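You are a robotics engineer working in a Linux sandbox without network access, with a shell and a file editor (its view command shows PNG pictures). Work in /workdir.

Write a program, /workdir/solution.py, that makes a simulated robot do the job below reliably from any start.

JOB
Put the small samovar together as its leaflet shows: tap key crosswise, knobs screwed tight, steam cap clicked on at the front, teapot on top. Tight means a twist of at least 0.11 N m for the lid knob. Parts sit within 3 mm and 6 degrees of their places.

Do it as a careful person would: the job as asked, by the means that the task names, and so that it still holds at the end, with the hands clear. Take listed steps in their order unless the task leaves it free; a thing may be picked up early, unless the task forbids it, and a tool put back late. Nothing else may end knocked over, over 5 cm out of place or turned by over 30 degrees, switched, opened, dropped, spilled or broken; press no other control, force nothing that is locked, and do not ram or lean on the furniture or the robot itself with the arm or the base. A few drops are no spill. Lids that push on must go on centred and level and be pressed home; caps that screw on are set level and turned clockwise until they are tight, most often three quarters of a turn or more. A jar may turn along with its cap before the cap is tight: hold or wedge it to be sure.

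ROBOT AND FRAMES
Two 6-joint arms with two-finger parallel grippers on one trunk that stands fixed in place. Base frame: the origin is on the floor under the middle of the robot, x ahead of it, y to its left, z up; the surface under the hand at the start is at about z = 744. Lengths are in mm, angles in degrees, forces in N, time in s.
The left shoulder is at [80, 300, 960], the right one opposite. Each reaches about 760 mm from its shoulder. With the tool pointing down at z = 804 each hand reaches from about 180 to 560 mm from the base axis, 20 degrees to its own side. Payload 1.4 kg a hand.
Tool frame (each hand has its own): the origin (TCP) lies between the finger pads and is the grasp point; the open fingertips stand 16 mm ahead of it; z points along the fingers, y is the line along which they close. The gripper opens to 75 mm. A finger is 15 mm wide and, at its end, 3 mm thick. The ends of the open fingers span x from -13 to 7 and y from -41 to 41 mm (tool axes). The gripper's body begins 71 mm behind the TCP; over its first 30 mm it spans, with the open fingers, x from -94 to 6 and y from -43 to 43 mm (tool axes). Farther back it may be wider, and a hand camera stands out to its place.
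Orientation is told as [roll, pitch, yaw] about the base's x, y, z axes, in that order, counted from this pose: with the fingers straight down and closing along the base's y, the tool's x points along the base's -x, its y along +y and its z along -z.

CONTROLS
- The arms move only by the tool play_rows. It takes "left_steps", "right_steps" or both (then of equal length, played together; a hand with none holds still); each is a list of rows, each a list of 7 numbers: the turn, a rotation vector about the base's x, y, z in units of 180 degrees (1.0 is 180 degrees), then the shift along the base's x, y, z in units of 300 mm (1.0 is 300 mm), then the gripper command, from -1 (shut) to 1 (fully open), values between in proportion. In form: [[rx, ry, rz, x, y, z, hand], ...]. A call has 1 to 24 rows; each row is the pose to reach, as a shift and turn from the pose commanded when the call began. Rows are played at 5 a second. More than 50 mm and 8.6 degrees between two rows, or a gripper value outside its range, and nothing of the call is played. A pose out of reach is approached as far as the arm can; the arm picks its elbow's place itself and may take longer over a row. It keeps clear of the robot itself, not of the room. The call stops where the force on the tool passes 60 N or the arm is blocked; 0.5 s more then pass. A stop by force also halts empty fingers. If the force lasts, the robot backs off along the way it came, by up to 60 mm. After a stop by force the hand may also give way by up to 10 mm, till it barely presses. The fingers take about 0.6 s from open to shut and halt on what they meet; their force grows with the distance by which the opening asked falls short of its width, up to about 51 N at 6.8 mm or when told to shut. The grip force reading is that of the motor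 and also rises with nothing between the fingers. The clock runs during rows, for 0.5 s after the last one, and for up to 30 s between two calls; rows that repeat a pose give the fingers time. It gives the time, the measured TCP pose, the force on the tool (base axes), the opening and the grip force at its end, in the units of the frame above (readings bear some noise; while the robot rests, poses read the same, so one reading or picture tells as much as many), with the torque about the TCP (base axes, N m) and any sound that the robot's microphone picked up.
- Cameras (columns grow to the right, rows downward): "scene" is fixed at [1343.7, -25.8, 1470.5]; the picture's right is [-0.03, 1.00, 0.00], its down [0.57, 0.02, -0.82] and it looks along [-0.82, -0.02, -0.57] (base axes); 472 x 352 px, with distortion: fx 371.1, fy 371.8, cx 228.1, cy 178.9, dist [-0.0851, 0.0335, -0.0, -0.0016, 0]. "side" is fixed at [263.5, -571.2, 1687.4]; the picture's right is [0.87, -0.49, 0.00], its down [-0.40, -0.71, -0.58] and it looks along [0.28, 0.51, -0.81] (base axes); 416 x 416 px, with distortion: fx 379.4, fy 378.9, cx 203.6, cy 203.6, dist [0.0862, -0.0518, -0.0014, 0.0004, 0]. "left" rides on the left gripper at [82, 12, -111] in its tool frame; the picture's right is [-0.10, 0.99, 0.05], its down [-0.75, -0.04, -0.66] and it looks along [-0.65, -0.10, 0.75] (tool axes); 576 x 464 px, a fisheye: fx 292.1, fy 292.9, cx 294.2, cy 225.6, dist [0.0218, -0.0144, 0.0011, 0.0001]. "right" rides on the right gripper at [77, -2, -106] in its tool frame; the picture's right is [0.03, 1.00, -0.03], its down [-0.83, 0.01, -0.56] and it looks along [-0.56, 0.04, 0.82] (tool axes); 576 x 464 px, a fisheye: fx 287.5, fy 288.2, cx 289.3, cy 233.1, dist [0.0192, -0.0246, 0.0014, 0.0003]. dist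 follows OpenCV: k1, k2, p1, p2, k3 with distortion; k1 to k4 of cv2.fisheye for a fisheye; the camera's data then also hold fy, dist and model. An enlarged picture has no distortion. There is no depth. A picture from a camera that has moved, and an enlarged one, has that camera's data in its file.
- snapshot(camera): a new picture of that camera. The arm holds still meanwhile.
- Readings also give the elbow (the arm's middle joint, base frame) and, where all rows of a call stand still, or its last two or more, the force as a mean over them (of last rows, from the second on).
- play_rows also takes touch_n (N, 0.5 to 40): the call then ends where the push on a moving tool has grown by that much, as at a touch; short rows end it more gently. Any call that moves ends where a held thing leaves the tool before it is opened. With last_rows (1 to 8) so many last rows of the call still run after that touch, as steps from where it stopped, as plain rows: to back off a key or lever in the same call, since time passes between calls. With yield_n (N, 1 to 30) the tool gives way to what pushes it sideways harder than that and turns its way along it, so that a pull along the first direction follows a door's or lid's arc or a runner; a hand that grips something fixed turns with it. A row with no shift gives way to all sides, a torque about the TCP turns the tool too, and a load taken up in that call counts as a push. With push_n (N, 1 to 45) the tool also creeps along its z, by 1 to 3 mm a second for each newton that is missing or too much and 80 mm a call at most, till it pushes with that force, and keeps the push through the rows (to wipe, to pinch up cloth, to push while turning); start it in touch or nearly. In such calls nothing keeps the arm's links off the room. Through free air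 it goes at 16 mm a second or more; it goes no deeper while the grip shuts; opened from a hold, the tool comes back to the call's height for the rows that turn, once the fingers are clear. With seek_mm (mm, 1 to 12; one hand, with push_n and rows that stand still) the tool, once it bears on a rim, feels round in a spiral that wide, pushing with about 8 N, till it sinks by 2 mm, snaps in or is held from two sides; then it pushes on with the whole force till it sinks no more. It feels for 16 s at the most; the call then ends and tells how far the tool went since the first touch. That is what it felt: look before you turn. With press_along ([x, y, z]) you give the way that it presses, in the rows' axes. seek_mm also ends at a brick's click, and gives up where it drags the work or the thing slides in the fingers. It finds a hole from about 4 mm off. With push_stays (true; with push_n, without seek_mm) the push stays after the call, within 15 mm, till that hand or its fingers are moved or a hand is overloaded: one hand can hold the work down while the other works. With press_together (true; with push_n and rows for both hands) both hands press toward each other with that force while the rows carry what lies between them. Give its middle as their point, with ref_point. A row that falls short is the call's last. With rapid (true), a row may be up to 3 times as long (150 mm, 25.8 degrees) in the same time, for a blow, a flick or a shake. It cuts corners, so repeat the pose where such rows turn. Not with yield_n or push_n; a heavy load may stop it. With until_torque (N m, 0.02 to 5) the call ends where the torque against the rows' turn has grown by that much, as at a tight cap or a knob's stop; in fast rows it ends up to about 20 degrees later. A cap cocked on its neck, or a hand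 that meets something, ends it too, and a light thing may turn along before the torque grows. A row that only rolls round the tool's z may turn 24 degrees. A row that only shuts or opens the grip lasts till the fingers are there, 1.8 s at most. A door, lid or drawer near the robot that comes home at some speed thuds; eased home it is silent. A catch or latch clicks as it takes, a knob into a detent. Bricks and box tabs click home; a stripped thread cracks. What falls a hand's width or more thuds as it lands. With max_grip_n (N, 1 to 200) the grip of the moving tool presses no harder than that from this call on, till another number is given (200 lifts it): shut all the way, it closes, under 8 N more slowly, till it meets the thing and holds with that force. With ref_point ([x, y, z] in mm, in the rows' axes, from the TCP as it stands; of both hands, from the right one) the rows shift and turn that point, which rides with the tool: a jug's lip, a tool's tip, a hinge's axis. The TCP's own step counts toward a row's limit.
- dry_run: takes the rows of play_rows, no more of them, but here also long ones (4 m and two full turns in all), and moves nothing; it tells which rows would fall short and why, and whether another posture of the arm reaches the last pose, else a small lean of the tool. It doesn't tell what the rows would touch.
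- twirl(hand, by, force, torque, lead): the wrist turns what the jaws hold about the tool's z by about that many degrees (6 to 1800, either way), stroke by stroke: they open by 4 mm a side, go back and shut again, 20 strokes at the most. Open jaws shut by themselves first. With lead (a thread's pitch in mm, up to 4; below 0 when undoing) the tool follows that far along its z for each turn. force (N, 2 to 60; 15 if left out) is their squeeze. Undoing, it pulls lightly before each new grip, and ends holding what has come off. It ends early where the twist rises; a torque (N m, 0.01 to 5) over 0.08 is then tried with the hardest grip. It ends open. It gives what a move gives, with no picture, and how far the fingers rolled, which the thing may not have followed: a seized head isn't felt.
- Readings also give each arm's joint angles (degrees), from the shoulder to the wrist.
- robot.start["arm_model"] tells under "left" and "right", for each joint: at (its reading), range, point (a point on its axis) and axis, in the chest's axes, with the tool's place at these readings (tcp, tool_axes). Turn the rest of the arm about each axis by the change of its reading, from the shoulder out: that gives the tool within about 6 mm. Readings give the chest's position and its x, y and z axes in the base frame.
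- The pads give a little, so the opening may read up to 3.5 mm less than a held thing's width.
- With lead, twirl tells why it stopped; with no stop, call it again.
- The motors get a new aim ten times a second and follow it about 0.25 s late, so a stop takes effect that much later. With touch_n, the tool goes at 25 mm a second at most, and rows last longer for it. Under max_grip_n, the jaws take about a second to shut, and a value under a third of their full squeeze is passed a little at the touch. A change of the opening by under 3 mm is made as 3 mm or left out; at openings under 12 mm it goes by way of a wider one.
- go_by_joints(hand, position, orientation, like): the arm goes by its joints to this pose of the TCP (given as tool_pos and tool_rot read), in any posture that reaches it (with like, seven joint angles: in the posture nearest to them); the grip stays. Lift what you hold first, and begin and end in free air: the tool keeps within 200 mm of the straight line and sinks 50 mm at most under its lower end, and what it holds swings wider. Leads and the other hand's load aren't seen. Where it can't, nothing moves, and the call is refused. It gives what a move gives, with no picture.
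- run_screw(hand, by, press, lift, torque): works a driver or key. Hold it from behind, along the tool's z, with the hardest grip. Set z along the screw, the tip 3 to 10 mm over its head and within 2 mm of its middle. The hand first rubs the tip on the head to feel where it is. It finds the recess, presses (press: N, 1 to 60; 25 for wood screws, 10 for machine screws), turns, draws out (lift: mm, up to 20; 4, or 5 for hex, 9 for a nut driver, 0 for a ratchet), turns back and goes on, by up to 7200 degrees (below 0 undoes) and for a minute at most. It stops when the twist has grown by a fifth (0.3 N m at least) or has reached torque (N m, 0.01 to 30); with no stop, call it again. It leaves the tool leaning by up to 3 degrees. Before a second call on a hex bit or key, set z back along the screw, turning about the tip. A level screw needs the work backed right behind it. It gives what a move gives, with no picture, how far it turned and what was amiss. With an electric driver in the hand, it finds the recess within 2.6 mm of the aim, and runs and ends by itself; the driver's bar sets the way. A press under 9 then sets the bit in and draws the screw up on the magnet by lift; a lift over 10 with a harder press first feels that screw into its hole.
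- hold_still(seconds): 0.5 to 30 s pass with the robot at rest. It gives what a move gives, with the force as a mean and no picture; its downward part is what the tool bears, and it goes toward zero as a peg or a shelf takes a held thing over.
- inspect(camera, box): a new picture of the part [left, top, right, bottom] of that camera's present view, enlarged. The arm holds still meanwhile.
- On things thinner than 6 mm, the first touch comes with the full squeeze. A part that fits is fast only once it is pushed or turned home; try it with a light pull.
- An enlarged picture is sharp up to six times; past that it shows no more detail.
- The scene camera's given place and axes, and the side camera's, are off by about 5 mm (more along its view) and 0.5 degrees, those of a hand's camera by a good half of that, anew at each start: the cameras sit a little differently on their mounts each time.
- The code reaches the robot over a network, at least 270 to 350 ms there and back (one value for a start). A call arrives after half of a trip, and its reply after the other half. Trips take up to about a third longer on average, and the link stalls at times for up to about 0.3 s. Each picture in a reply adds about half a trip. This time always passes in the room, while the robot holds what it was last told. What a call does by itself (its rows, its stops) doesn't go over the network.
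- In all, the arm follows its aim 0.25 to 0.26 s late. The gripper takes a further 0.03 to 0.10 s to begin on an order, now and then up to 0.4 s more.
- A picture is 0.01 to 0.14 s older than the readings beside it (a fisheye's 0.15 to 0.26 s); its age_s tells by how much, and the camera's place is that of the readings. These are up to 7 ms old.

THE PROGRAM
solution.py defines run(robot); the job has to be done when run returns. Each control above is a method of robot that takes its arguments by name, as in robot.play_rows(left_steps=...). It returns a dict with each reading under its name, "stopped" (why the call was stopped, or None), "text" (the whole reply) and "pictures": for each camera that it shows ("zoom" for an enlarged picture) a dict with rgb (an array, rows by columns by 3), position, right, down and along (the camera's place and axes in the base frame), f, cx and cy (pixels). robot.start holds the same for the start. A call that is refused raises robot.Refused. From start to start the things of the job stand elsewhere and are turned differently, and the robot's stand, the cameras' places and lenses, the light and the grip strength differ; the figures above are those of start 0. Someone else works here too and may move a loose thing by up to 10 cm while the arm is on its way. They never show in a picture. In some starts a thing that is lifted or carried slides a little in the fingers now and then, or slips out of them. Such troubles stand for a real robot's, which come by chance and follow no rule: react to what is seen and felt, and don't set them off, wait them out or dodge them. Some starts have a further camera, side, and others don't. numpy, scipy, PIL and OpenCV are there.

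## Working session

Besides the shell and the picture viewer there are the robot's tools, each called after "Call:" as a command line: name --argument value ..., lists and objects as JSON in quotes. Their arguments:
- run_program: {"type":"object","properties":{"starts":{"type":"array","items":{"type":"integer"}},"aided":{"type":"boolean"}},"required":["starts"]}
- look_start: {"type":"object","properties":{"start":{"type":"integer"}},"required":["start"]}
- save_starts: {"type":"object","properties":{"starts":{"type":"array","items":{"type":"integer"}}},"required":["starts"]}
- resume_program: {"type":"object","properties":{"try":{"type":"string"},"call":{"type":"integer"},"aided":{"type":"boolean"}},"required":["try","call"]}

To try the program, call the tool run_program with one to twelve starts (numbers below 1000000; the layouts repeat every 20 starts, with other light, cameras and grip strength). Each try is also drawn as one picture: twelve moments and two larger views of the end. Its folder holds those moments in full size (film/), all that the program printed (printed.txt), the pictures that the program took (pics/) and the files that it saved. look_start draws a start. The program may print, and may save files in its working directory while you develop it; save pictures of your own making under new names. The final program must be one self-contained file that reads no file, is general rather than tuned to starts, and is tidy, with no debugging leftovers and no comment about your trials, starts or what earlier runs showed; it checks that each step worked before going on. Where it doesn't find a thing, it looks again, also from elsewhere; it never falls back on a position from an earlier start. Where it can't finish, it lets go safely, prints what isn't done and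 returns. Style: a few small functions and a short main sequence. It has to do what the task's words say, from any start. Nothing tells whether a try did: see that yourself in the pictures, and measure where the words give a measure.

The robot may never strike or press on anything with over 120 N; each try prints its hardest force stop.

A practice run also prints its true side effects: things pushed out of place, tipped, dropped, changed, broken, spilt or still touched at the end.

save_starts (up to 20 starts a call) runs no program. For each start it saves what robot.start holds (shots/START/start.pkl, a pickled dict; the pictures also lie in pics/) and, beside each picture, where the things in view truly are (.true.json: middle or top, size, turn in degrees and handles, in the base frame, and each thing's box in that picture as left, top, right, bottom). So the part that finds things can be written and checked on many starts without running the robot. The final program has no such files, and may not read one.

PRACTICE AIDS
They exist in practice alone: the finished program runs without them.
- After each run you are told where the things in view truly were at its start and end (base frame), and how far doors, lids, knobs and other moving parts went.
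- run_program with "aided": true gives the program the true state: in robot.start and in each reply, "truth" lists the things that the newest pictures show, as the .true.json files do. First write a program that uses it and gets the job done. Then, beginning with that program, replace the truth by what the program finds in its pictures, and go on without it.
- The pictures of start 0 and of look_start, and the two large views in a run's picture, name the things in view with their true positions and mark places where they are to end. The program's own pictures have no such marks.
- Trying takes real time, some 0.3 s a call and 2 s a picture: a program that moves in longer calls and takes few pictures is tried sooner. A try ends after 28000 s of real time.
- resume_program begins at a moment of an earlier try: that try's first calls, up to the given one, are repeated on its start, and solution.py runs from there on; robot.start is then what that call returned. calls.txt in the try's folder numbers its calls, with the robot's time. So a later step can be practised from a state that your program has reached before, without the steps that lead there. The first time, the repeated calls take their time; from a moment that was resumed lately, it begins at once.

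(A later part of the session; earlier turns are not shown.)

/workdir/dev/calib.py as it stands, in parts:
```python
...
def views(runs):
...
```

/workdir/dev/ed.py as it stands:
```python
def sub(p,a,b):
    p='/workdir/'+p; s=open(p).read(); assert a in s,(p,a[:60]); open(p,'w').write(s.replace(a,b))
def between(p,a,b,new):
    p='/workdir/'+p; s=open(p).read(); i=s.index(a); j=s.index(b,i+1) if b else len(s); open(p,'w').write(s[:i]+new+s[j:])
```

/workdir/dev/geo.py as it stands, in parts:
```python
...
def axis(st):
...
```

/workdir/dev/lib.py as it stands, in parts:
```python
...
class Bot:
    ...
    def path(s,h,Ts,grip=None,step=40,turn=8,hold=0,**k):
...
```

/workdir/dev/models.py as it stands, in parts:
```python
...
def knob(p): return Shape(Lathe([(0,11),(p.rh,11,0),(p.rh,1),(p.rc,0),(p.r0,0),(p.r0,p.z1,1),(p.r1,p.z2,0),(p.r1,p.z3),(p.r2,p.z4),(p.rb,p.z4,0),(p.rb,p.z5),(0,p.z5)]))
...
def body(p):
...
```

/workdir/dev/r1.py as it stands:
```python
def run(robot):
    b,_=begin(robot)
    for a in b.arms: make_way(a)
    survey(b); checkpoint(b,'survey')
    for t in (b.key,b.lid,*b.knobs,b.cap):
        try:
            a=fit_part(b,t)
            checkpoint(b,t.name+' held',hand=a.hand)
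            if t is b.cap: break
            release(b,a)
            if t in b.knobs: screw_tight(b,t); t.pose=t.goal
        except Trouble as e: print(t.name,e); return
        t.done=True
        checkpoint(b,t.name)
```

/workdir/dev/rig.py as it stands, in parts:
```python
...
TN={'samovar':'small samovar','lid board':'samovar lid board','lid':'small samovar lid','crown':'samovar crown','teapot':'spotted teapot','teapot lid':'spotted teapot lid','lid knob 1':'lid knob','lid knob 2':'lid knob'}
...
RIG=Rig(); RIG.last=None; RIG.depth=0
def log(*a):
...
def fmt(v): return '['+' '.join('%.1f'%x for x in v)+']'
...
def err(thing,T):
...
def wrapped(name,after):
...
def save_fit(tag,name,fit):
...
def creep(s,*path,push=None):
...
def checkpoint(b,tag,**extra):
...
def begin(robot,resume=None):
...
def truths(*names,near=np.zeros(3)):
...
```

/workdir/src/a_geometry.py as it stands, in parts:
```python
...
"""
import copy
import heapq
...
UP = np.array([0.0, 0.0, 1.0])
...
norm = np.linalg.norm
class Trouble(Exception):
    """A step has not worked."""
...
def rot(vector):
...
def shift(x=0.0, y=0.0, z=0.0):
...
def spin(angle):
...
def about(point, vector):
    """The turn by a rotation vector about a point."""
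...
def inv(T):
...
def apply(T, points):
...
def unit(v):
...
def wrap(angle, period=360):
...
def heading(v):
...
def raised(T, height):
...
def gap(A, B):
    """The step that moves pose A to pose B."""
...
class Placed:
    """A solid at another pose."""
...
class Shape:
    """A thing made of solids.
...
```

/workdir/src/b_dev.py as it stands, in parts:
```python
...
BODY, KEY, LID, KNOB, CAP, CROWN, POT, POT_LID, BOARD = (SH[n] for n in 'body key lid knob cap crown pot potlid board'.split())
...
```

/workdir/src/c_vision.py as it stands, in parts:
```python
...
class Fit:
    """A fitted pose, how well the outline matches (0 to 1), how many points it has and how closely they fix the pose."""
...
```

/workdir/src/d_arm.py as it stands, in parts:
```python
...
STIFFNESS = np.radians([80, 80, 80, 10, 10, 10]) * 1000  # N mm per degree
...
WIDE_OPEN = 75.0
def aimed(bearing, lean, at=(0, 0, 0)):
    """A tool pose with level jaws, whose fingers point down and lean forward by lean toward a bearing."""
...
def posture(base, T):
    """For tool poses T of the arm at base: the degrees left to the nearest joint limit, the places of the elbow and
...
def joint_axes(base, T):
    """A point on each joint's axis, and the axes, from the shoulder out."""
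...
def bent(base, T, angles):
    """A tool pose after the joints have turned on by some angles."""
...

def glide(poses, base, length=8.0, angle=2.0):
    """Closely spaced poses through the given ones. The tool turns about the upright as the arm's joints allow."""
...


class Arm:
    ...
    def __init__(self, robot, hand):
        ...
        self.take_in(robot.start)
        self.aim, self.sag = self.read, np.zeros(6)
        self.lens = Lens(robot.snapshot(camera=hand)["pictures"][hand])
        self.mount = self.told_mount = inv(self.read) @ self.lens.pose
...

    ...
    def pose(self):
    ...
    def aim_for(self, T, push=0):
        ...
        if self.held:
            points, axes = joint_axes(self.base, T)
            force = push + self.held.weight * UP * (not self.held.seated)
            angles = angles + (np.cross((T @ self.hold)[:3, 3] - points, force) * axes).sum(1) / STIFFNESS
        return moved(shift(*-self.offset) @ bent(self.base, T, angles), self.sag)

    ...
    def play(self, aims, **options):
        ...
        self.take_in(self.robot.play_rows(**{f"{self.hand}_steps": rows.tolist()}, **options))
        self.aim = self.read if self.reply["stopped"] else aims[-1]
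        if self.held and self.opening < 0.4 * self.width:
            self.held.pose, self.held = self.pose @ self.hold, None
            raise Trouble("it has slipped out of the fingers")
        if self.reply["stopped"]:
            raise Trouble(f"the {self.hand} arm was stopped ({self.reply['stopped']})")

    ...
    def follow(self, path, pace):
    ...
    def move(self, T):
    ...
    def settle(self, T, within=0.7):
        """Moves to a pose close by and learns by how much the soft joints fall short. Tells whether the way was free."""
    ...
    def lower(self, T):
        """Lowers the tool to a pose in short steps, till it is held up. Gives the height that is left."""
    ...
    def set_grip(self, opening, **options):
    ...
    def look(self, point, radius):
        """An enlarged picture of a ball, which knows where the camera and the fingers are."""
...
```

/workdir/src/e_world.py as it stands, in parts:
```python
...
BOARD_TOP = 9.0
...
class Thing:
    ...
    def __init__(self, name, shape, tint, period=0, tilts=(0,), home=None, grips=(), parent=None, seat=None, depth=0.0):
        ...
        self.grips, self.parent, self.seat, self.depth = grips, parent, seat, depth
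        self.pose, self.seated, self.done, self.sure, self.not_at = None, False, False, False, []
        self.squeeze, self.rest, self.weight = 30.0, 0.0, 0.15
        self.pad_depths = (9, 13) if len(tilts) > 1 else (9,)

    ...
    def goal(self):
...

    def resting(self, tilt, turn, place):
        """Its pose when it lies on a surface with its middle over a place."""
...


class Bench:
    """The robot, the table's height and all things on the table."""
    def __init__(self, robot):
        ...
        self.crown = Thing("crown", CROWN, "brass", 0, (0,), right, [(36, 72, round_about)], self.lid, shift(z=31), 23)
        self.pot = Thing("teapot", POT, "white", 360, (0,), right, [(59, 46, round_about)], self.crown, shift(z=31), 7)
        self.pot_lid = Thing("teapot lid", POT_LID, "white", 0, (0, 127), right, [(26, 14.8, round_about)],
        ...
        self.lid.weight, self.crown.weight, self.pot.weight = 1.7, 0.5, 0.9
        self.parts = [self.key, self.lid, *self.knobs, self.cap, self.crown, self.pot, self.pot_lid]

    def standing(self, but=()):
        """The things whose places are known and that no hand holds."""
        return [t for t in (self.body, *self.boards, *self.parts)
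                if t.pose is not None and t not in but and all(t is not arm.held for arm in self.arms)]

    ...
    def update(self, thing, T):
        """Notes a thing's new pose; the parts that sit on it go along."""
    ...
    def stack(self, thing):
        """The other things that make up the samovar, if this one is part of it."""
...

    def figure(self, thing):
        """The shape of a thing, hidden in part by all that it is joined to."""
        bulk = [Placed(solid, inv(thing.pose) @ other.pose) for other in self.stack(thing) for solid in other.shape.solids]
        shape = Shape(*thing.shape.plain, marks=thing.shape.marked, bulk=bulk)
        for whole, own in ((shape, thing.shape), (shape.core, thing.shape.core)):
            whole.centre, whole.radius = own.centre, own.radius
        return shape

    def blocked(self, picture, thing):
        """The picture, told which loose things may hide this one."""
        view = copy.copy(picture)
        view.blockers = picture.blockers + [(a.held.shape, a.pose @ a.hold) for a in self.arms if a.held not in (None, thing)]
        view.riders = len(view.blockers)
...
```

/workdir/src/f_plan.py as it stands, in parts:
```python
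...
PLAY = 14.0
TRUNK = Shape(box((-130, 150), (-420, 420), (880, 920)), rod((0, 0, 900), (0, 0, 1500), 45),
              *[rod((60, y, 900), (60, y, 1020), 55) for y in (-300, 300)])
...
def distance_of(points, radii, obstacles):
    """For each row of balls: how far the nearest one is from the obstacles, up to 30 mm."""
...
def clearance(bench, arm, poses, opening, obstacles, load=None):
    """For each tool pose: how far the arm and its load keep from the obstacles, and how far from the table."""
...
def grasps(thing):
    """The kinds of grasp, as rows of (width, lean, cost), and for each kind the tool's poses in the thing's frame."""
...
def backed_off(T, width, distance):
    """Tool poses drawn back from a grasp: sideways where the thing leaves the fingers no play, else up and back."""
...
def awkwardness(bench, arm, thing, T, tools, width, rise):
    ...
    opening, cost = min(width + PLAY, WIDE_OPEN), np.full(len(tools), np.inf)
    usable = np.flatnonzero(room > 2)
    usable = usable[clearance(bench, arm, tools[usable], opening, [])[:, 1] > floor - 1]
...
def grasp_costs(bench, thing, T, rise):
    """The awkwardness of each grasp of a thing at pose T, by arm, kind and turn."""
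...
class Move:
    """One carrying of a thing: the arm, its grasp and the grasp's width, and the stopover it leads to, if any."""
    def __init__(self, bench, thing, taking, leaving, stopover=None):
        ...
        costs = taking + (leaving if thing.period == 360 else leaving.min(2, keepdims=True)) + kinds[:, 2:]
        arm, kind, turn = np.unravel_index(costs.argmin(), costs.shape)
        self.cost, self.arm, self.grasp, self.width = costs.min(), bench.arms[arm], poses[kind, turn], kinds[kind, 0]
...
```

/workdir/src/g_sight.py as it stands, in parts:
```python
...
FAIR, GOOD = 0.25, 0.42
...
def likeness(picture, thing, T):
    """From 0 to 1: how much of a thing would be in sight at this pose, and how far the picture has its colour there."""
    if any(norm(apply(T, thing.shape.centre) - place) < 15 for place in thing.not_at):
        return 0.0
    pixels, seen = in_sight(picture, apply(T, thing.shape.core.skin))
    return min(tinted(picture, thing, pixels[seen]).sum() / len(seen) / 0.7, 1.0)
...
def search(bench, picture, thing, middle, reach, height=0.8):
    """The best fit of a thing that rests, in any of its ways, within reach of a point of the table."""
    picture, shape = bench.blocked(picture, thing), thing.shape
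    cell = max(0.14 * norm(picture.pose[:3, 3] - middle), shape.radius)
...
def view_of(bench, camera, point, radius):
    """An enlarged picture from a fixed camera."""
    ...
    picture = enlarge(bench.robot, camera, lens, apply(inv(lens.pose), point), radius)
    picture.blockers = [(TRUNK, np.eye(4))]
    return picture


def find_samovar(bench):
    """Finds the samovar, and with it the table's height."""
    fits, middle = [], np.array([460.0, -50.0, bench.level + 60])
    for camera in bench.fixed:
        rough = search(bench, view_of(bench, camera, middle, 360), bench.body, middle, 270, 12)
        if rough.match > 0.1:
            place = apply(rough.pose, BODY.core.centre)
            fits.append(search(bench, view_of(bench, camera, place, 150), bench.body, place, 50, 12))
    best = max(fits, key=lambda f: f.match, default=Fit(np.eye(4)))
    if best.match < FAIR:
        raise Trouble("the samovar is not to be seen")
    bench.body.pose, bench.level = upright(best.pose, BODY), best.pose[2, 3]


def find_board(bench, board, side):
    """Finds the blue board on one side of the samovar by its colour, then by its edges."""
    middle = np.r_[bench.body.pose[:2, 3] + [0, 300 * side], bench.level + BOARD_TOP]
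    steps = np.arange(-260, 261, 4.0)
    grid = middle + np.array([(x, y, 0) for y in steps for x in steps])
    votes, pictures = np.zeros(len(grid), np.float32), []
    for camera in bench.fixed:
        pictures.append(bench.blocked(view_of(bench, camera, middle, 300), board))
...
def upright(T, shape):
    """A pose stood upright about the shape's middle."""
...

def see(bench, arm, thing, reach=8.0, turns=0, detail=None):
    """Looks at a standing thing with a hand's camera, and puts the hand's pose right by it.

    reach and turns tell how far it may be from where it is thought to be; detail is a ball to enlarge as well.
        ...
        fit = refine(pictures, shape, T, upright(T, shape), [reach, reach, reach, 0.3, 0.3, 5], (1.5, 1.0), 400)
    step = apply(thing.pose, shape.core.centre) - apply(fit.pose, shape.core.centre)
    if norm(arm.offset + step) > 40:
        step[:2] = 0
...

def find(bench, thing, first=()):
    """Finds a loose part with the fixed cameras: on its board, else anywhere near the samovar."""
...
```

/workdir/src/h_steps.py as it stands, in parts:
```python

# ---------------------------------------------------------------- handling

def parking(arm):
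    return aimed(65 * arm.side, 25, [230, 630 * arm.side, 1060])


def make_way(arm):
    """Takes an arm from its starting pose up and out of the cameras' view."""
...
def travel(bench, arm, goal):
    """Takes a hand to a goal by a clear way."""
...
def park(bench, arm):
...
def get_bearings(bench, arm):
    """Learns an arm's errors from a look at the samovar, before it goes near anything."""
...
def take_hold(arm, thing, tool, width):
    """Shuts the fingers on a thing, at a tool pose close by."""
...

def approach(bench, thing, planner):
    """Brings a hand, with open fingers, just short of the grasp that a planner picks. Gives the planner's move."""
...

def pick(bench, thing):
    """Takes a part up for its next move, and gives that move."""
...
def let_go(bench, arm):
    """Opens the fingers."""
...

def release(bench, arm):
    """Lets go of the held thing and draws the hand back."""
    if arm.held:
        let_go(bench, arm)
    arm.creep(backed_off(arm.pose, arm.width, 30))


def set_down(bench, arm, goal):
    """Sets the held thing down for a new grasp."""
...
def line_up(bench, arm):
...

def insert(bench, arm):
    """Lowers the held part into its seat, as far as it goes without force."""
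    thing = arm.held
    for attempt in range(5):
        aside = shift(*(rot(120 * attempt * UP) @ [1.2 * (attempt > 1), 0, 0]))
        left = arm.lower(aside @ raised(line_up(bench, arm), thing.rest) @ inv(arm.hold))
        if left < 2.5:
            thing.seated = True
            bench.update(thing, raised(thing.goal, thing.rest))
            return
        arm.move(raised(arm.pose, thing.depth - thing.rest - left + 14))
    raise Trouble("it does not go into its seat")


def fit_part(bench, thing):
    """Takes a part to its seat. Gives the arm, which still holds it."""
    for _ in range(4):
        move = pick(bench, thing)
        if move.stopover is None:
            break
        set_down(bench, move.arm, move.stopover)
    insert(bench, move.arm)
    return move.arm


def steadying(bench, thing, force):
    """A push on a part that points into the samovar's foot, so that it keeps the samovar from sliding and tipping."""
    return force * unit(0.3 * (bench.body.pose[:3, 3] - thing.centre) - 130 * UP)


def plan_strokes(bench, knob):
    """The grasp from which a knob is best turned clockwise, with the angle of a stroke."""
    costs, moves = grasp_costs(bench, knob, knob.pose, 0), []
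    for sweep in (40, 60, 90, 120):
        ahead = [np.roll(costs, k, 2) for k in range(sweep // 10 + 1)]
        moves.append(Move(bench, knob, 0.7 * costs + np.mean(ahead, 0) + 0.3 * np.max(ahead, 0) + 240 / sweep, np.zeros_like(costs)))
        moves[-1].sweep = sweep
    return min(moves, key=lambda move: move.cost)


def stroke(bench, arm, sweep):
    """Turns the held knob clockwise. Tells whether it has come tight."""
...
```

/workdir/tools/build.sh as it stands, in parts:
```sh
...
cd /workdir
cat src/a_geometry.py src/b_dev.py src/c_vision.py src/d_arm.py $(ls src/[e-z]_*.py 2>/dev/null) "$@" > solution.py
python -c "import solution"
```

View /workdir/runs/021_start14/film.png

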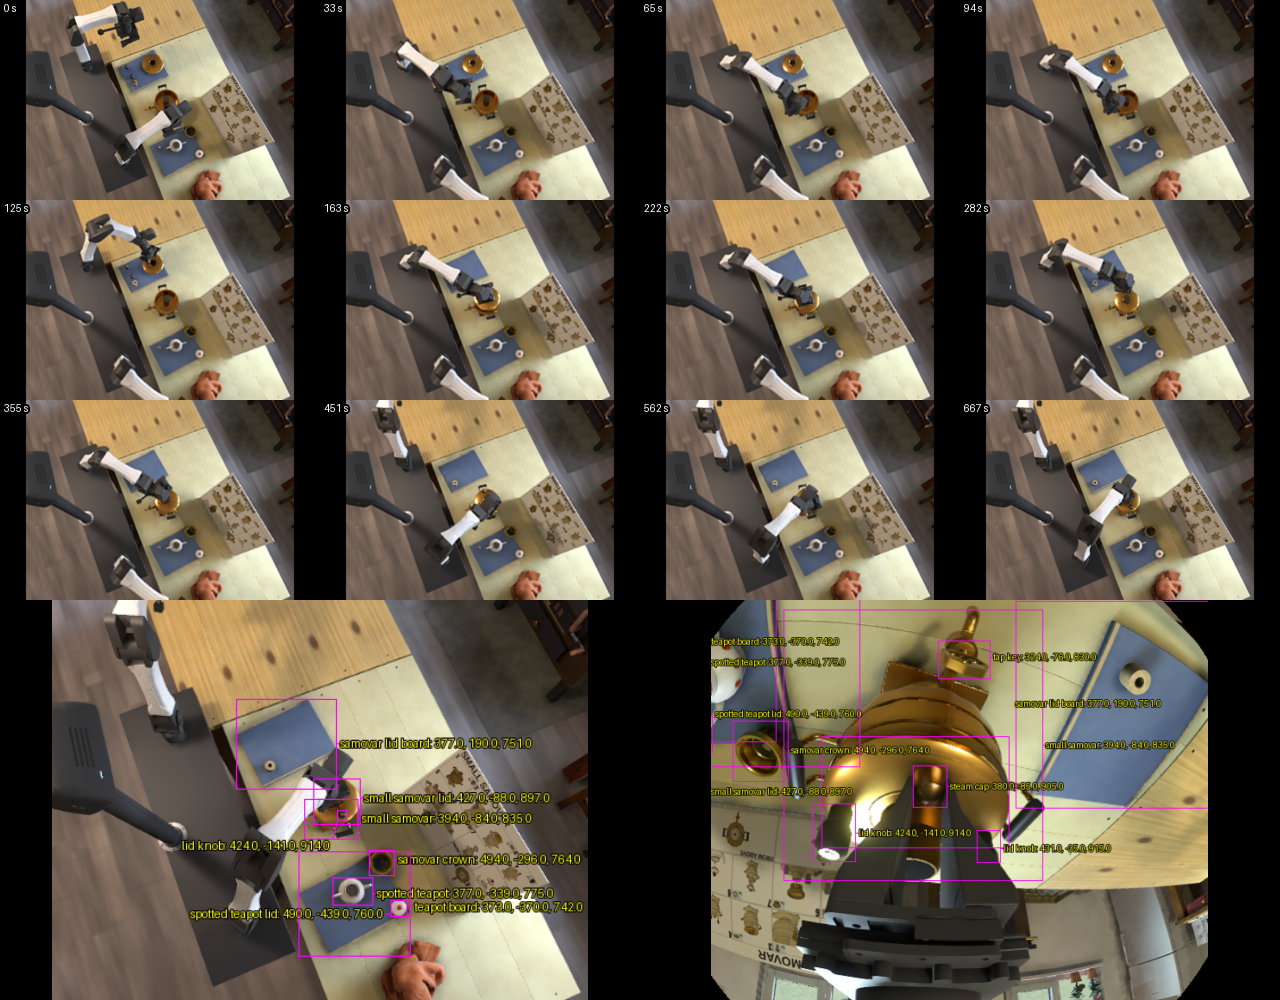

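```bash
cd /workdir && cp -r src /tmp/src_bak1 && python - <<'E'
import sys; sys.path.insert(0,'dev')
from ed import *
# ---- arm
sub('src/d_arm.py','''def glide(''','''def yielding(base, T, point, force):
    """By how many degrees the soft joints give way when the tool exerts a force at a point."""
    points, axes = joint_axes(base, T)
    return (np.cross(point - points, force) * axes).sum(1) / STIFFNESS


def glide(''')
sub('src/d_arm.py','''            points, axes = joint_axes(self.base, T)
            force = push + self.held.weight * UP * (not self.held.seated)
            angles = angles + (np.cross((T @ self.hold)[:3, 3] - points, force) * axes).sum(1) / STIFFNESS
''','''            force = push + self.held.weight * UP * (not self.held.seated)
            angles = angles + yielding(self.base, T, (T @ self.hold)[:3, 3], force)
''')
sub('src/d_arm.py','''        self.aim = self.read if self.reply["stopped"] else aims[-1]
        if self.held and self.opening < 0.4 * self.width:
            self.held.pose, self.held = self.pose @ self.hold, None
''','''        self.aim = self.read if self.reply["stopped"] else aims[-1]
        self.clicks += "click" in self.reply["text"]
        if self.held and self.opening < 0.4 * self.width:
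            self.held.lose(self.pose[:3, 3])
            self.held = None
''')
sub('src/d_arm.py','''        self.aim, self.sag = self.read, np.zeros(6)
''','''        self.aim, self.sag, self.clicks = self.read, np.zeros(6), 0
''')
# ---- world
sub('src/e_world.py','''        self.pose, self.seated, self.done, self.sure, self.not_at = None, False, False, False, []
''','''        self.pose, self.seated, self.done, self.sure = None, False, False, False
        self.last_near, self.not_at, self.failures = [], [], 0
''')
sub('src/e_world.py','''    def resting(self''','''    def lose(self, place):
        """Notes that it has gone missing near a place."""
        self.pose, self.seated, self.sure, self.last_near = None, False, False, [place]

    def resting(self''')
sub('src/e_world.py','''self.crown, shift(z=31), 7)''','''self.lid, shift(z=62), 7)''')
between('src/e_world.py','    def figure(','    def blocked(','''    def figure(self, thing):
        """The shape of a thing with the parts that are fast on it, hidden in part by the rest of the samovar."""
        marks, bulk = list(thing.shape.marked), []
        for other in self.stack(thing):
            solids = [Placed(solid, inv(thing.pose) @ other.pose) for solid in other.shape.solids]
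            (marks if other.done and other.parent is thing is self.lid else bulk).extend(solids)
        shape = Shape(*thing.shape.plain, marks=marks, bulk=bulk)
        for whole, own in ((shape, thing.shape), (shape.core, thing.shape.core)):
            whole.centre, whole.radius = own.centre, own.radius
        return shape

''')
# ---- plan
sub('src/f_plan.py','''        arm, kind, turn = np.unravel''','''        costs = costs + thing.failures * np.random.default_rng(thing.failures).uniform(0, 2, (2, len(kinds), 1))
        arm, kind, turn = np.unravel''')
sub('src/f_plan.py','np.flatnonzero(room > 2)','np.flatnonzero(room > 3)')
open('src/f_plan.py','a').write('''

def plan_turn(bench, thing):
    """The grasp by which a seated part is best turned a little."""
    costs = grasp_costs(bench, thing, thing.pose, 0)
    return Move(bench, thing, costs, np.zeros_like(costs))


def plan_strokes(bench, knob):
    """The grasp from which a knob is best turned clockwise, with the angle of a stroke."""
    costs, moves = grasp_costs(bench, knob, knob.pose, 0), []
    for sweep in (40, 60, 90, 120):
        ahead = [np.roll(costs, k, 2) for k in range(sweep // 10 + 1)]
        moves.append(Move(bench, knob, 0.7 * costs + np.mean(ahead, 0) + 0.3 * np.max(ahead, 0) + 240 / sweep, np.zeros_like(costs)))
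        moves[-1].sweep = sweep
    return min(moves, key=lambda move: move.cost)


def steadying(bench, thing, force):
    """A push on a part that points into the samovar's foot, so that it keeps the samovar from sliding and tipping."""
    return force * unit(0.3 * (bench.body.pose[:3, 3] - thing.centre) - 130 * UP)


def plan_press(bench, cap):
    """The grasp in which the joints give way least when the cap is pressed hard."""
    costs = grasp_costs(bench, cap, cap.pose, 0)
    for k, kind, turn in np.argwhere(costs < 30):
        base, tool = bench.arms[k].base, cap.pose @ grasps(cap)[1][kind, turn]
        angles = yielding(base, tool, cap.centre, steadying(bench, cap, 40))
        costs[k, kind, turn] += (norm(angles) / 10) ** 2 + max(8 - posture(base, bent(base, tool, angles))[0], 0)
    return Move(bench, cap, costs, np.zeros_like(costs))
''')
# ---- sight
sub('src/g_sight.py','bench.blocked(picture, thing), thing.shape','bench.blocked(picture, thing), bench.figure(thing)')
sub('src/g_sight.py','''    picture.blockers = [(TRUNK, np.eye(4))]
''','''    picture.pose[:3, 3], picture.blockers = lens.pose[:3, 3], [(TRUNK, np.eye(4))]
''')
between('src/g_sight.py','def find_samovar','def find_board','''def find_samovar(bench):
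    """Finds the samovar, and with it the table's height. The fixed cameras' places are made to agree on it."""
    fits, middle, first = {}, np.array([460.0, -50.0, bench.level + 60]), bench.body.pose is None
    height = 12 if first else 0.8
    for camera in bench.fixed:
        rough = search(bench, view_of(bench, camera, middle, 360), bench.body, middle, 270, height)
        if rough.match > 0.1:
            place = apply(rough.pose, BODY.core.centre)
            fits[camera] = search(bench, view_of(bench, camera, place, 150), bench.body, place, 50, height)
    best = max(fits.values(), key=lambda f: f.match, default=Fit(np.eye(4)))
    if best.match > FAIR:
        bench.update(bench.body, upright(best.pose, BODY))
    elif first:
        raise Trouble("the samovar is not to be seen")
    if first:
        bench.level = best.pose[2, 3]
        for camera, fit in fits.items():
            bench.fixed[camera].pose[:3, 3] += gap(fit.pose, best.pose)[:3] * (fit.match > FAIR)


''')
sub('src/g_sight.py','''def see(bench, arm, thing, reach=8.0, turns=0, detail=None):
    """Looks at a standing thing with a hand's camera, and puts the hand's pose right by it.
''','''def see(bench, arm, thing, reach=8.0, turns=0, detail=None, anchor=True):
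    """Looks at a standing thing with a hand's camera. With anchor that puts the hand's pose right, else the thing's.
''')
sub('src/g_sight.py','''    step = apply(thing.pose, shape.core.centre) - apply(fit.pose, shape.core.centre)
''','''    step = anchor * (apply(thing.pose, shape.core.centre) - apply(fit.pose, shape.core.centre))
''')
between('src/g_sight.py','def find(bench',None,'''def find(bench, thing):
    """Finds a loose part with the fixed cameras: where it was last, or by its board."""
    best = Fit(np.eye(4))
    for place, camera in itertools.product([thing.home.pose[:3, 3], *thing.last_near], bench.fixed):
        place = np.r_[place[:2], bench.level]
        if (camera, *place) not in bench.views:
            bench.views[(camera, *place)] = view_of(bench, camera, place, 200)
        best = max(best, search(bench, bench.views[(camera, *place)], thing, place, 175), key=lambda f: f.match)
        if best.match > GOOD:
            break
    if best.match > (GOOD if thing.sure else FAIR):
        thing.pose, thing.sure = best.pose, best.match > GOOD
    return best


def find_nearby(bench, arm, thing, place, reach):
    """Looks for a loose part near a place with a hand's camera. Tells whether it is there."""
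    place = np.r_[place[:2], bench.level + BOARD_TOP]
    fit = search(bench, arm.look(place, reach + thing.shape.radius), thing, place, reach, 5)
    if fit.match > GOOD - 0.07:
        thing.pose = fit.pose
    return thing.pose is fit.pose


def survey(bench):
    """Finds everything on the table, the large things first."""
    bench.views.clear()
    find_samovar(bench)
    for board, side in zip(bench.boards, (1, -1)):
        find_board(bench, board, side)
    for thing in sorted(bench.parts, key=lambda t: -t.shape.radius):
        if not thing.seated and not bench.holder(thing):
            find(bench, thing)
''')
sub('src/e_world.py','''    def standing(self''','''    def holder(self, thing):
        return next((arm for arm in self.arms if arm.held is thing), None)

    def standing(self''')
sub('src/e_world.py','''t not in but and all(t is not arm.held for arm in self.arms)]''','''t not in but and not self.holder(t)]''')
E
grep -n "def fit_part" -A12 src/h_steps.py
```

```text
153:def fit_part(bench, thing):
154-    """Takes a part to its seat. Gives the arm, which still holds it."""
155-    for _ in range(4):
156-        move = pick(bench, thing)
157-        if move.stopover is None:
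158-            break
159-        set_down(bench, move.arm, move.stopover)
160-    insert(bench, move.arm)
161-    return move.arm
162-
163-
164-def steadying(bench, thing, force):
165-    """A push on a part that points into the samovar's foot, so that it keeps the samovar from sliding and tipping."""
```

```bash
cd /workdir && python - <<'E'
import sys; sys.path.insert(0,'dev')
from ed import *
sub('src/g_sight.py','''    if any(norm(apply(T, thing.shape.centre) - place) < 15 for place in thing.not_at):
        return 0.0
''','''    centre = apply(T, thing.shape.centre)
    if norm(centre - picture.pose[:3, 3]) > 500 and any(norm(centre - place) < 15 for place in thing.not_at):
        return 0.0
''')
between('src/h_steps.py','def approach','def pick','''def lookout(bench, place):
    """The arm and the tool pose that give the clearest view of a place on the table."""
    options, obstacles = [], bench.obstacles(with_boards=False)
    for arm in bench.arms:
        tools = np.array([aimed(heading(place - arm.base) + turn, lean, place) @ shift(-18, 0, -172)
                          for turn in range(-80, 81, 20) for lean in range(-30, 51, 10)])
        sight = place + np.linspace(0.15, 0.9, 12)[:, None] * ((tools @ arm.mount)[:, None, :3, 3] - place)
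        room = np.minimum(posture(arm.base, tools)[0], clearance(bench, arm, tools, WIDE_OPEN, obstacles)[:, 0] - 15)
        merit = room + 0.3 * distance_of(sight, np.zeros(12), obstacles) - 20 * tools[:, 2, 2] - norm(place - arm.base) / 50
        options += [(m, arm, tool) for m, tool in zip(merit[room > 4], tools[room > 4])]
    return max(options, key=lambda option: option[0], default=(0, None, None))[1:]


def call_up(bench, arm):
    """Gets an arm ready for work, and the other one out of its way."""
    park(bench, bench.arms[arm is bench.arms[0]])
    if not arm.knows_errors:
        get_bearings(bench, arm)


def seek(bench, thing):
    """Looks for a missing part with the hands' cameras, in the likeliest places first."""
    hints = [*thing.last_near, thing.home.pose[:3, 3]]
    places = [np.r_[hints[0][:2] + [x, y], bench.level] for x in range(-360, 361, 120) for y in range(-600, 601, 120)]
    places.sort(key=lambda place: min(norm((place - hint)[:2]) for hint in hints))
    for place in [p for p in places if 170 < p[0] < 720 and norm((p - bench.body.pose[:3, 3])[:2]) > 45][:14]:
        arm, tool = lookout(bench, place)
        if arm:
            call_up(bench, arm)
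            travel(bench, arm, tool)
            if find_nearby(bench, arm, thing, place, 90):
                return
    raise Trouble("it is nowhere to be seen")


def make_out(bench, arm, thing, reach):
    """Finds a part with the camera of a hand that has come for it."""
    if thing.seated:
        misfit(bench, arm, thing, reach)
    elif see(bench, arm, thing, reach, 180).match < FAIR:
        if not any(find_nearby(bench, arm, thing, thing.centre, wider) for wider in (45, 120)):
            thing.not_at.append(thing.centre)
            thing.lose(thing.centre)
            raise Trouble("it is not where it was")
    thing.sure = True


def misfit(bench, arm, thing, reach=15.0):
    """Looks at a seated part and at what it sits on. Gives the step from its seat to where it is."""
    if see(bench, arm, thing.parent, reach, 25).match < FAIR:
        raise Trouble(f"the {thing.parent.name} is not where it was")
    if see(bench, arm, thing, 6, 25, anchor=False).match < FAIR:
        if not thing.sure:
            thing.lose(thing.centre)
        thing.sure = False
        raise Trouble("it is not to be seen on its seat")
    error = gap(thing.goal, thing.pose)
    return np.r_[error[:3], wrap(error[5], thing.period) if thing.period else 0]


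def vantage(tool, width):
    """The pose from which a hand looks at a thing before and after it grasps it."""
    return raised(backed_off(tool, width, 55), 15)


def approach(bench, thing, planner):
    """Brings a hand, with open fingers, just short of the grasp that a planner picks. Gives the planner's move."""
    move = planner(bench, thing)
    for reach in (25, 15, 15, 15, 15):
        arm, expected = move.arm, thing.pose
        call_up(bench, arm)
        travel(bench, arm, vantage(thing.pose @ move.grasp, move.width))
        arm.set_grip(move.width + PLAY)
        make_out(bench, arm, thing, reach)
        if norm(gap(expected, thing.pose)) < 5:
            break
        move = planner(bench, thing)
    else:
        raise Trouble("it does not lie still")
    travel(bench, arm, backed_off(thing.pose @ move.grasp, move.width, 26))
    arm.settle(backed_off(thing.pose @ move.grasp, move.width, 22), 2.0)
    if see(bench, arm, thing).match < FAIR:
        raise Trouble("it is not to be seen from close by")
    arm.creep(backed_off(thing.pose @ move.grasp, move.width, 20))
    return move


''')
between('src/h_steps.py','def release','def set_down','''def release(bench, arm):
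    """Lets go of the held thing and draws the hand back."""
    if arm.held:
        let_go(bench, arm)
    arm.creep(backed_off(arm.pose, arm.width, 30), vantage(arm.pose, arm.width))


''')
between('src/h_steps.py','def insert',None,'''def insert(bench, arm):
    """Lowers the held part into its seat, as far as it goes without force, and feels round if it does not sink in."""
    thing = arm.held
    for attempt, distance in enumerate((0, 0, 1.3, 1.3, 1.3, 2.2, 2.2, 2.2, 2.2)):
        aside = shift(*(rot(137.5 * attempt * UP) @ [distance, 0, 0]))
        left = arm.lower(aside @ raised(line_up(bench, arm), thing.rest) @ inv(arm.hold))
        if left < 2.5:
            thing.pose, thing.seated = raised(thing.goal, thing.rest), True
            return
        arm.move(raised(arm.pose, max(thing.depth - thing.rest - left, 0) + 14))
    raise Trouble("it does not go into its seat")


def seat(bench, thing):
    """Takes a loose part to its seat, by way of stopovers if need be. Gives the arm that has set it there."""
    if thing.pose is None:
        seek(bench, thing)
    for _ in range(4):
        if not bench.holder(thing):
            move = pick(bench, thing)
            if move.stopover is not None:
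                set_down(bench, move.arm, move.stopover)
    arm = bench.holder(thing)
    if not arm:
        raise Trouble("no grasp suits its seat")
    insert(bench, arm)
    release(bench, arm)
    return arm


def stroke(bench, arm, sweep):
    """Turns the held knob clockwise, in short steps near the thread's end. Tells whether the twist has stayed over TIGHT."""
    knob, start = arm.held, arm.pose
    angle, excess = 0, 0.0
    while angle < sweep + 15 * (excess > 0):
        step = 4 if excess else min(30 if knob.turned < THREAD - 100 else 10, sweep - angle)
        arm.creep(*[about(knob.centre, -a * UP) @ start for a in np.linspace(angle, angle + step, 7)],
                  push=steadying(bench, knob, 12))
        angle, knob.turned, excess = angle + step, knob.turned + step, max(excess + arm.twist - TIGHT, 0)
        if excess > 0.15:
            return True
    return False


def screw_tight(bench, knob):
    """Turns a knob that sits on its stud, stroke by stroke, till it is tight. Gives the arm."""
    move = approach(bench, knob, plan_strokes)
    arm = move.arm
    for _ in range(1800 // move.sweep):
        take_hold(arm, knob, knob.pose @ move.grasp, move.width)
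        tight = stroke(bench, arm, move.sweep)
        let_go(bench, arm)
        knob.pose[2, 3] = knob.goal[2, 3] + knob.rest * max(1 - knob.turned / THREAD, 0)
        if tight:
            release(bench, arm)
            return arm
        arm.follow([about(knob.centre, angle * UP) @ arm.pose for angle in range(0, move.sweep + 1, 5)], 9)
        if see(bench, arm, knob, 6).match < FAIR:
            raise Trouble("it is not to be seen on its stud")
    raise Trouble("it does not come tight")


def press_home(bench, cap):
    """Presses the steam cap onto its vent, harder and harder till it clicks. Gives the arm."""
    move = approach(bench, cap, plan_press)
    arm = move.arm
    take_hold(arm, cap, cap.pose @ move.grasp, move.width)
    start, clicks = arm.pose, arm.clicks
    for force in range(8, 46, 6):
        arm.creep(start, push=steadying(bench, cap, force))
        if arm.clicks > clicks:
            break
    release(bench, arm)
    cap.pose = cap.goal
    return arm


def straighten(bench, thing, turn):
    """Turns a seated part about its axis. Gives the arm."""
    move = approach(bench, thing, plan_turn)
    take_hold(move.arm, thing, thing.pose @ move.grasp, move.width)
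    move.arm.settle(about(thing.pose[:3, 3], turn * UP) @ move.arm.pose, 1.0)
    bench.update(thing, thing.pose @ spin(turn))
    release(bench, move.arm)
    return move.arm


def check_seat(bench, arm, thing):
    """Makes sure that a part sits in its place, and turns it straight if need be."""
    for _ in range(3):
        *off, turn = misfit(bench, arm, thing)
        if abs(turn) < thing.turn_tolerance:
            return
        arm = straighten(bench, thing, -turn)
    raise Trouble("it does not sit straight")


def install(bench, thing):
    """Puts a part in its place, makes it fast and checks it."""
    arm = None if thing.seated else seat(bench, thing)
    if thing in bench.knobs:
        arm = screw_tight(bench, thing)
    if thing is bench.cap:
        arm = press_home(bench, thing)
    check_seat(bench, arm or approach(bench, thing, plan_turn).arm, thing)
    if thing in (bench.knobs[1], bench.cap):
        check_seat(bench, arm, bench.lid)


def withdraw(bench, arm):
    """Frees a hand from what it is at, and takes it out of the way."""
    for _ in range(3):
        with contextlib.suppress(Trouble, bench.robot.Refused):
            if arm.held and not arm.held.seated:
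                arm.move(raised(arm.pose, arm.held.depth + 15))
            elif norm(gap(arm.pose, parking(arm))[:3]) > 60:
                release(bench, arm)
            park(bench, arm)
            return


def persist(bench, thing):
    """Installs a part. After any trouble the hands withdraw, and everything is looked for anew."""
    while not thing.done:
        try:
            install(bench, thing)
            thing.done = True
        except (Trouble, bench.robot.Refused) as trouble:
            print(f"{thing.name}: {trouble}")
            thing.failures += 1
            if thing.failures > 6:
                raise
            for arm in bench.arms:
                withdraw(bench, arm)
            survey(bench)


def finish(bench):
    """Puts back what a hand still holds, takes the hands clear and tells what is not done."""
    for arm in bench.arms:
        with contextlib.suppress(Trouble, bench.robot.Refused):
            if arm.held and not arm.held.seated:
                set_down(bench, arm, arm.held.pose)
        withdraw(bench, arm)
    missing = [thing.name for thing in bench.parts if not thing.done]
    print("Not done: " + ", ".join(missing) if missing else "The samovar is put together.")


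def run(robot):
    bench = Bench(robot)
    try:
        for arm in bench.arms:
            make_way(arm)
        survey(bench)
        for thing in bench.parts:
            persist(bench, thing)
    except (Trouble, robot.Refused) as trouble:
        print(f"Giving up: {trouble}")
    finish(bench)
''')
sub('src/a_geometry.py','import copy','import contextlib\nimport copy')
sub('src/h_steps.py','''handling

''','''handling

TIGHT = 0.11  # N m
THREAD = 1080  # about as many degrees take a knob down its stud


''')
sub('src/e_world.py','''        self.last_near, self.not_at, self.failures = [], [], 0
        self.squeeze, self.rest, self.weight = 30.0, 0.0, 0.15
''','''        self.last_near, self.not_at, self.failures, self.turned = [], [], 0, 0
        self.squeeze, self.rest, self.weight, self.turn_tolerance = 30.0, 0.0, 0.15, 3.5
''')
sub('src/e_world.py','''        self.parts = [''','''        self.lid.turn_tolerance = 2.2
        self.parts = [''')
# rig
s=open('dev/rig.py').read()
s+='''
def _mis(r,b,arm,t,*a,**k):
    log('MISFIT',t.name,fmt(r),'true',truths(TN.get(t.name,t.name),near=t.centre),'/',truths(TN.get(t.parent.name,t.parent.name)),'/',truths('small samovar'))
wrapped('misfit',_mis)
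for _n in('plan_turn','plan_press','plan_strokes'): wrapped(_n,lambda m,b,t,_n=_n:log(_n,t.name,m.arm.hand,'lean',m.lean,'cost %.1f'%m.cost,getattr(m,'sweep','')))
wrapped('find_nearby',lambda r,b,a,t,*x:(log('nearby',t.name,r,r and err(t,t.pose)),save_fit('near',t.name,Fit(None,r))))
wrapped('screw_tight',lambda r,b,t:log('TIGHT',t.name,t.turned))
wrapped('withdraw',lambda r,b,a:log('withdrawn',a.hand))
wrapped('survey',lambda r,b:checkpoint(b,'survey'))
wrapped('seat',lambda r,b,t:checkpoint(b,t.name+' seated'))
wrapped('persist',lambda r,b,t:(checkpoint(b,t.name+' done'),log('time',RIG.robot.st['time_s'],'real %d'%(time.time()-RIG.t0),'cpu %d'%time.process_time())))
RIG.t0=time.time()
_print=print
def print(*a,**k):
    _print(*a,**k)
    if not k: log('PRINT',*a)
_install=install
def install(b,t):
    if t.failures>RIG.patience: t.failures=99; raise Trouble('enough')
    _install(b,t)
RIG.patience=3
def trial(robot,names=None,resume=None):
    b,_=begin(robot,resume)
    try:
        if not resume:
            for a in b.arms: make_way(a)
            survey(b)
        for t in b.parts:
            if not names or t.name in names: persist(b,t)
    except (Trouble,robot.Refused) as e: print('Giving up',e)
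    except Exception: log(traceback.format_exc()); raise
    finish(b)
'''
open('dev/rig.py','w').write(s)
open('dev/r1.py','w').write('def run(robot): trial(robot)\n')
open('dev/r2.py','w').write("def run(robot): RIG.patience=1; trial(robot,['lid','steam cap','crown','teapot','teapot lid'])\n")
E
tools/build.sh && (python dev/t_plan.py 0 & python dev/t_plan.py 1; wait) 2>&1 | sort -n | tail -30; tools/build.sh dev/rig.py dev/r2.py
```

```text
0 p key:l25/0 lid:l35/10>l50/4 nob 1:l-60/9 nob 2:l90/5 m cap:l35/1 crown:r45/5 eapot:r55/1 t lid:r50/2  3s
1 p key:FAIL lid:l25/2 nob 1:l85/15 nob 2:l70/2 m cap:r45/3 crown:r35/5 eapot:r25/4>r40/1 t lid:r40/1  4s
2 p key:r25/0 lid:l45/11>r50/4 nob 1:r35/0 nob 2:r30/0 m cap:r20/1 crown:r35/5 eapot:r40/0 t lid:r40/1  2s
3 p key:l25/0 lid:l25/3 nob 1:l70/4 nob 2:l25/0 m cap:l20/1 crown:r50/5 eapot:l45/0 t lid:l50/3  2s
4 p key:r25/1 lid:r15/2 nob 1:l70/3 nob 2:r85/4 m cap:r-30/5 crown:r25/5 eapot:r35/1 t lid:r30/0  2s
5 p key:r25/0 lid:l50/12>r50/4 nob 1:r45/2 nob 2:r40/0 m cap:r15/1 crown:r30/5 eapot:r35/0 t lid:r40/1  2s
6 p key:r20/0 lid:l25/3 nob 1:l20/0 nob 2:l60/3 m cap:r15/1 crown:r25/5 eapot:r45/3 t lid:l40/1  3s
7 p key:l25/0 lid:l25/2 nob 1:l60/4 nob 2:r40/0 m cap:r15/1 crown:r25/5 eapot:r30/0 t lid:r30/1  3s
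8 p key:r25/1 lid:l0/8>r50/4 nob 1:l40/0 nob 2:l65/3 m cap:r10/1 crown:r25/5 eapot:r40/1 t lid:r30/1  3s
9 p key:l40/1 lid:l25/3 nob 1:l-60/8 nob 2:l25/0 m cap:r10/2 crown:r25/5 eapot:r25/5 t lid:r30/0  4s
10 p key:l25/0 lid:l20/9>l40/4 nob 1:l65/3 nob 2:l70/2 m cap:l30/1 crown:r45/5 eapot:r25/4>r50/1 t lid:r50/2  4s
11 p key:l40/0 lid:r50/4 nob 1:r35/0 nob 2:r25/0 m cap:r20/1 crown:r30/5 eapot:r40/0 t lid:r40/1  2s
12 p key:r25/1 lid:r40/4 nob 1:l85/3 nob 2:r25/0 m cap:r10/1 crown:r25/5 eapot:r35/0 t lid:r30/1  2s
13 p key:r45/0 lid:l20/3 nob 1:l-70/9 nob 2:l-70/9 m cap:l15/1 crown:r40/5 eapot:r50/1 t lid:r45/2  4s
14 p key:l25/0 lid:l40/3 nob 1:r35/0 nob 2:r25/0 m cap:r10/1 crown:r25/5 eapot:r30/0 t lid:r30/0  3s
15 p key:r45/1 lid:l-30/7 nob 1:l25/0 nob 2:l30/0 m cap:l20/1 crown:r40/5 eapot:l50/1 t lid:l40/1  3s
16 p key:l25/0 lid:l25/9>l40/4 nob 1:l35/0 nob 2:l40/0 m cap:r30/1 crown:r25/5 eapot:r25/4>r35/0 t lid:r35/1  4s
17 p key:l25/0 lid:l30/3 nob 1:r35/0 nob 2:r25/0 m cap:r15/1 crown:r30/5 eapot:r25/4>r40/0 t lid:r35/1  4s
18 p key:l25/0 lid:l40/4 nob 1:r35/0 nob 2:r25/0 m cap:l30/1 crown:r35/5 eapot:r30/0 t lid:r30/1  3s
19 p key:r25/0 lid:l40/10>r50/4 nob 1:l60/2 nob 2:r35/0 m cap:r20/1 crown:r40/5 eapot:r45/2 t lid:r40/1  2s
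```

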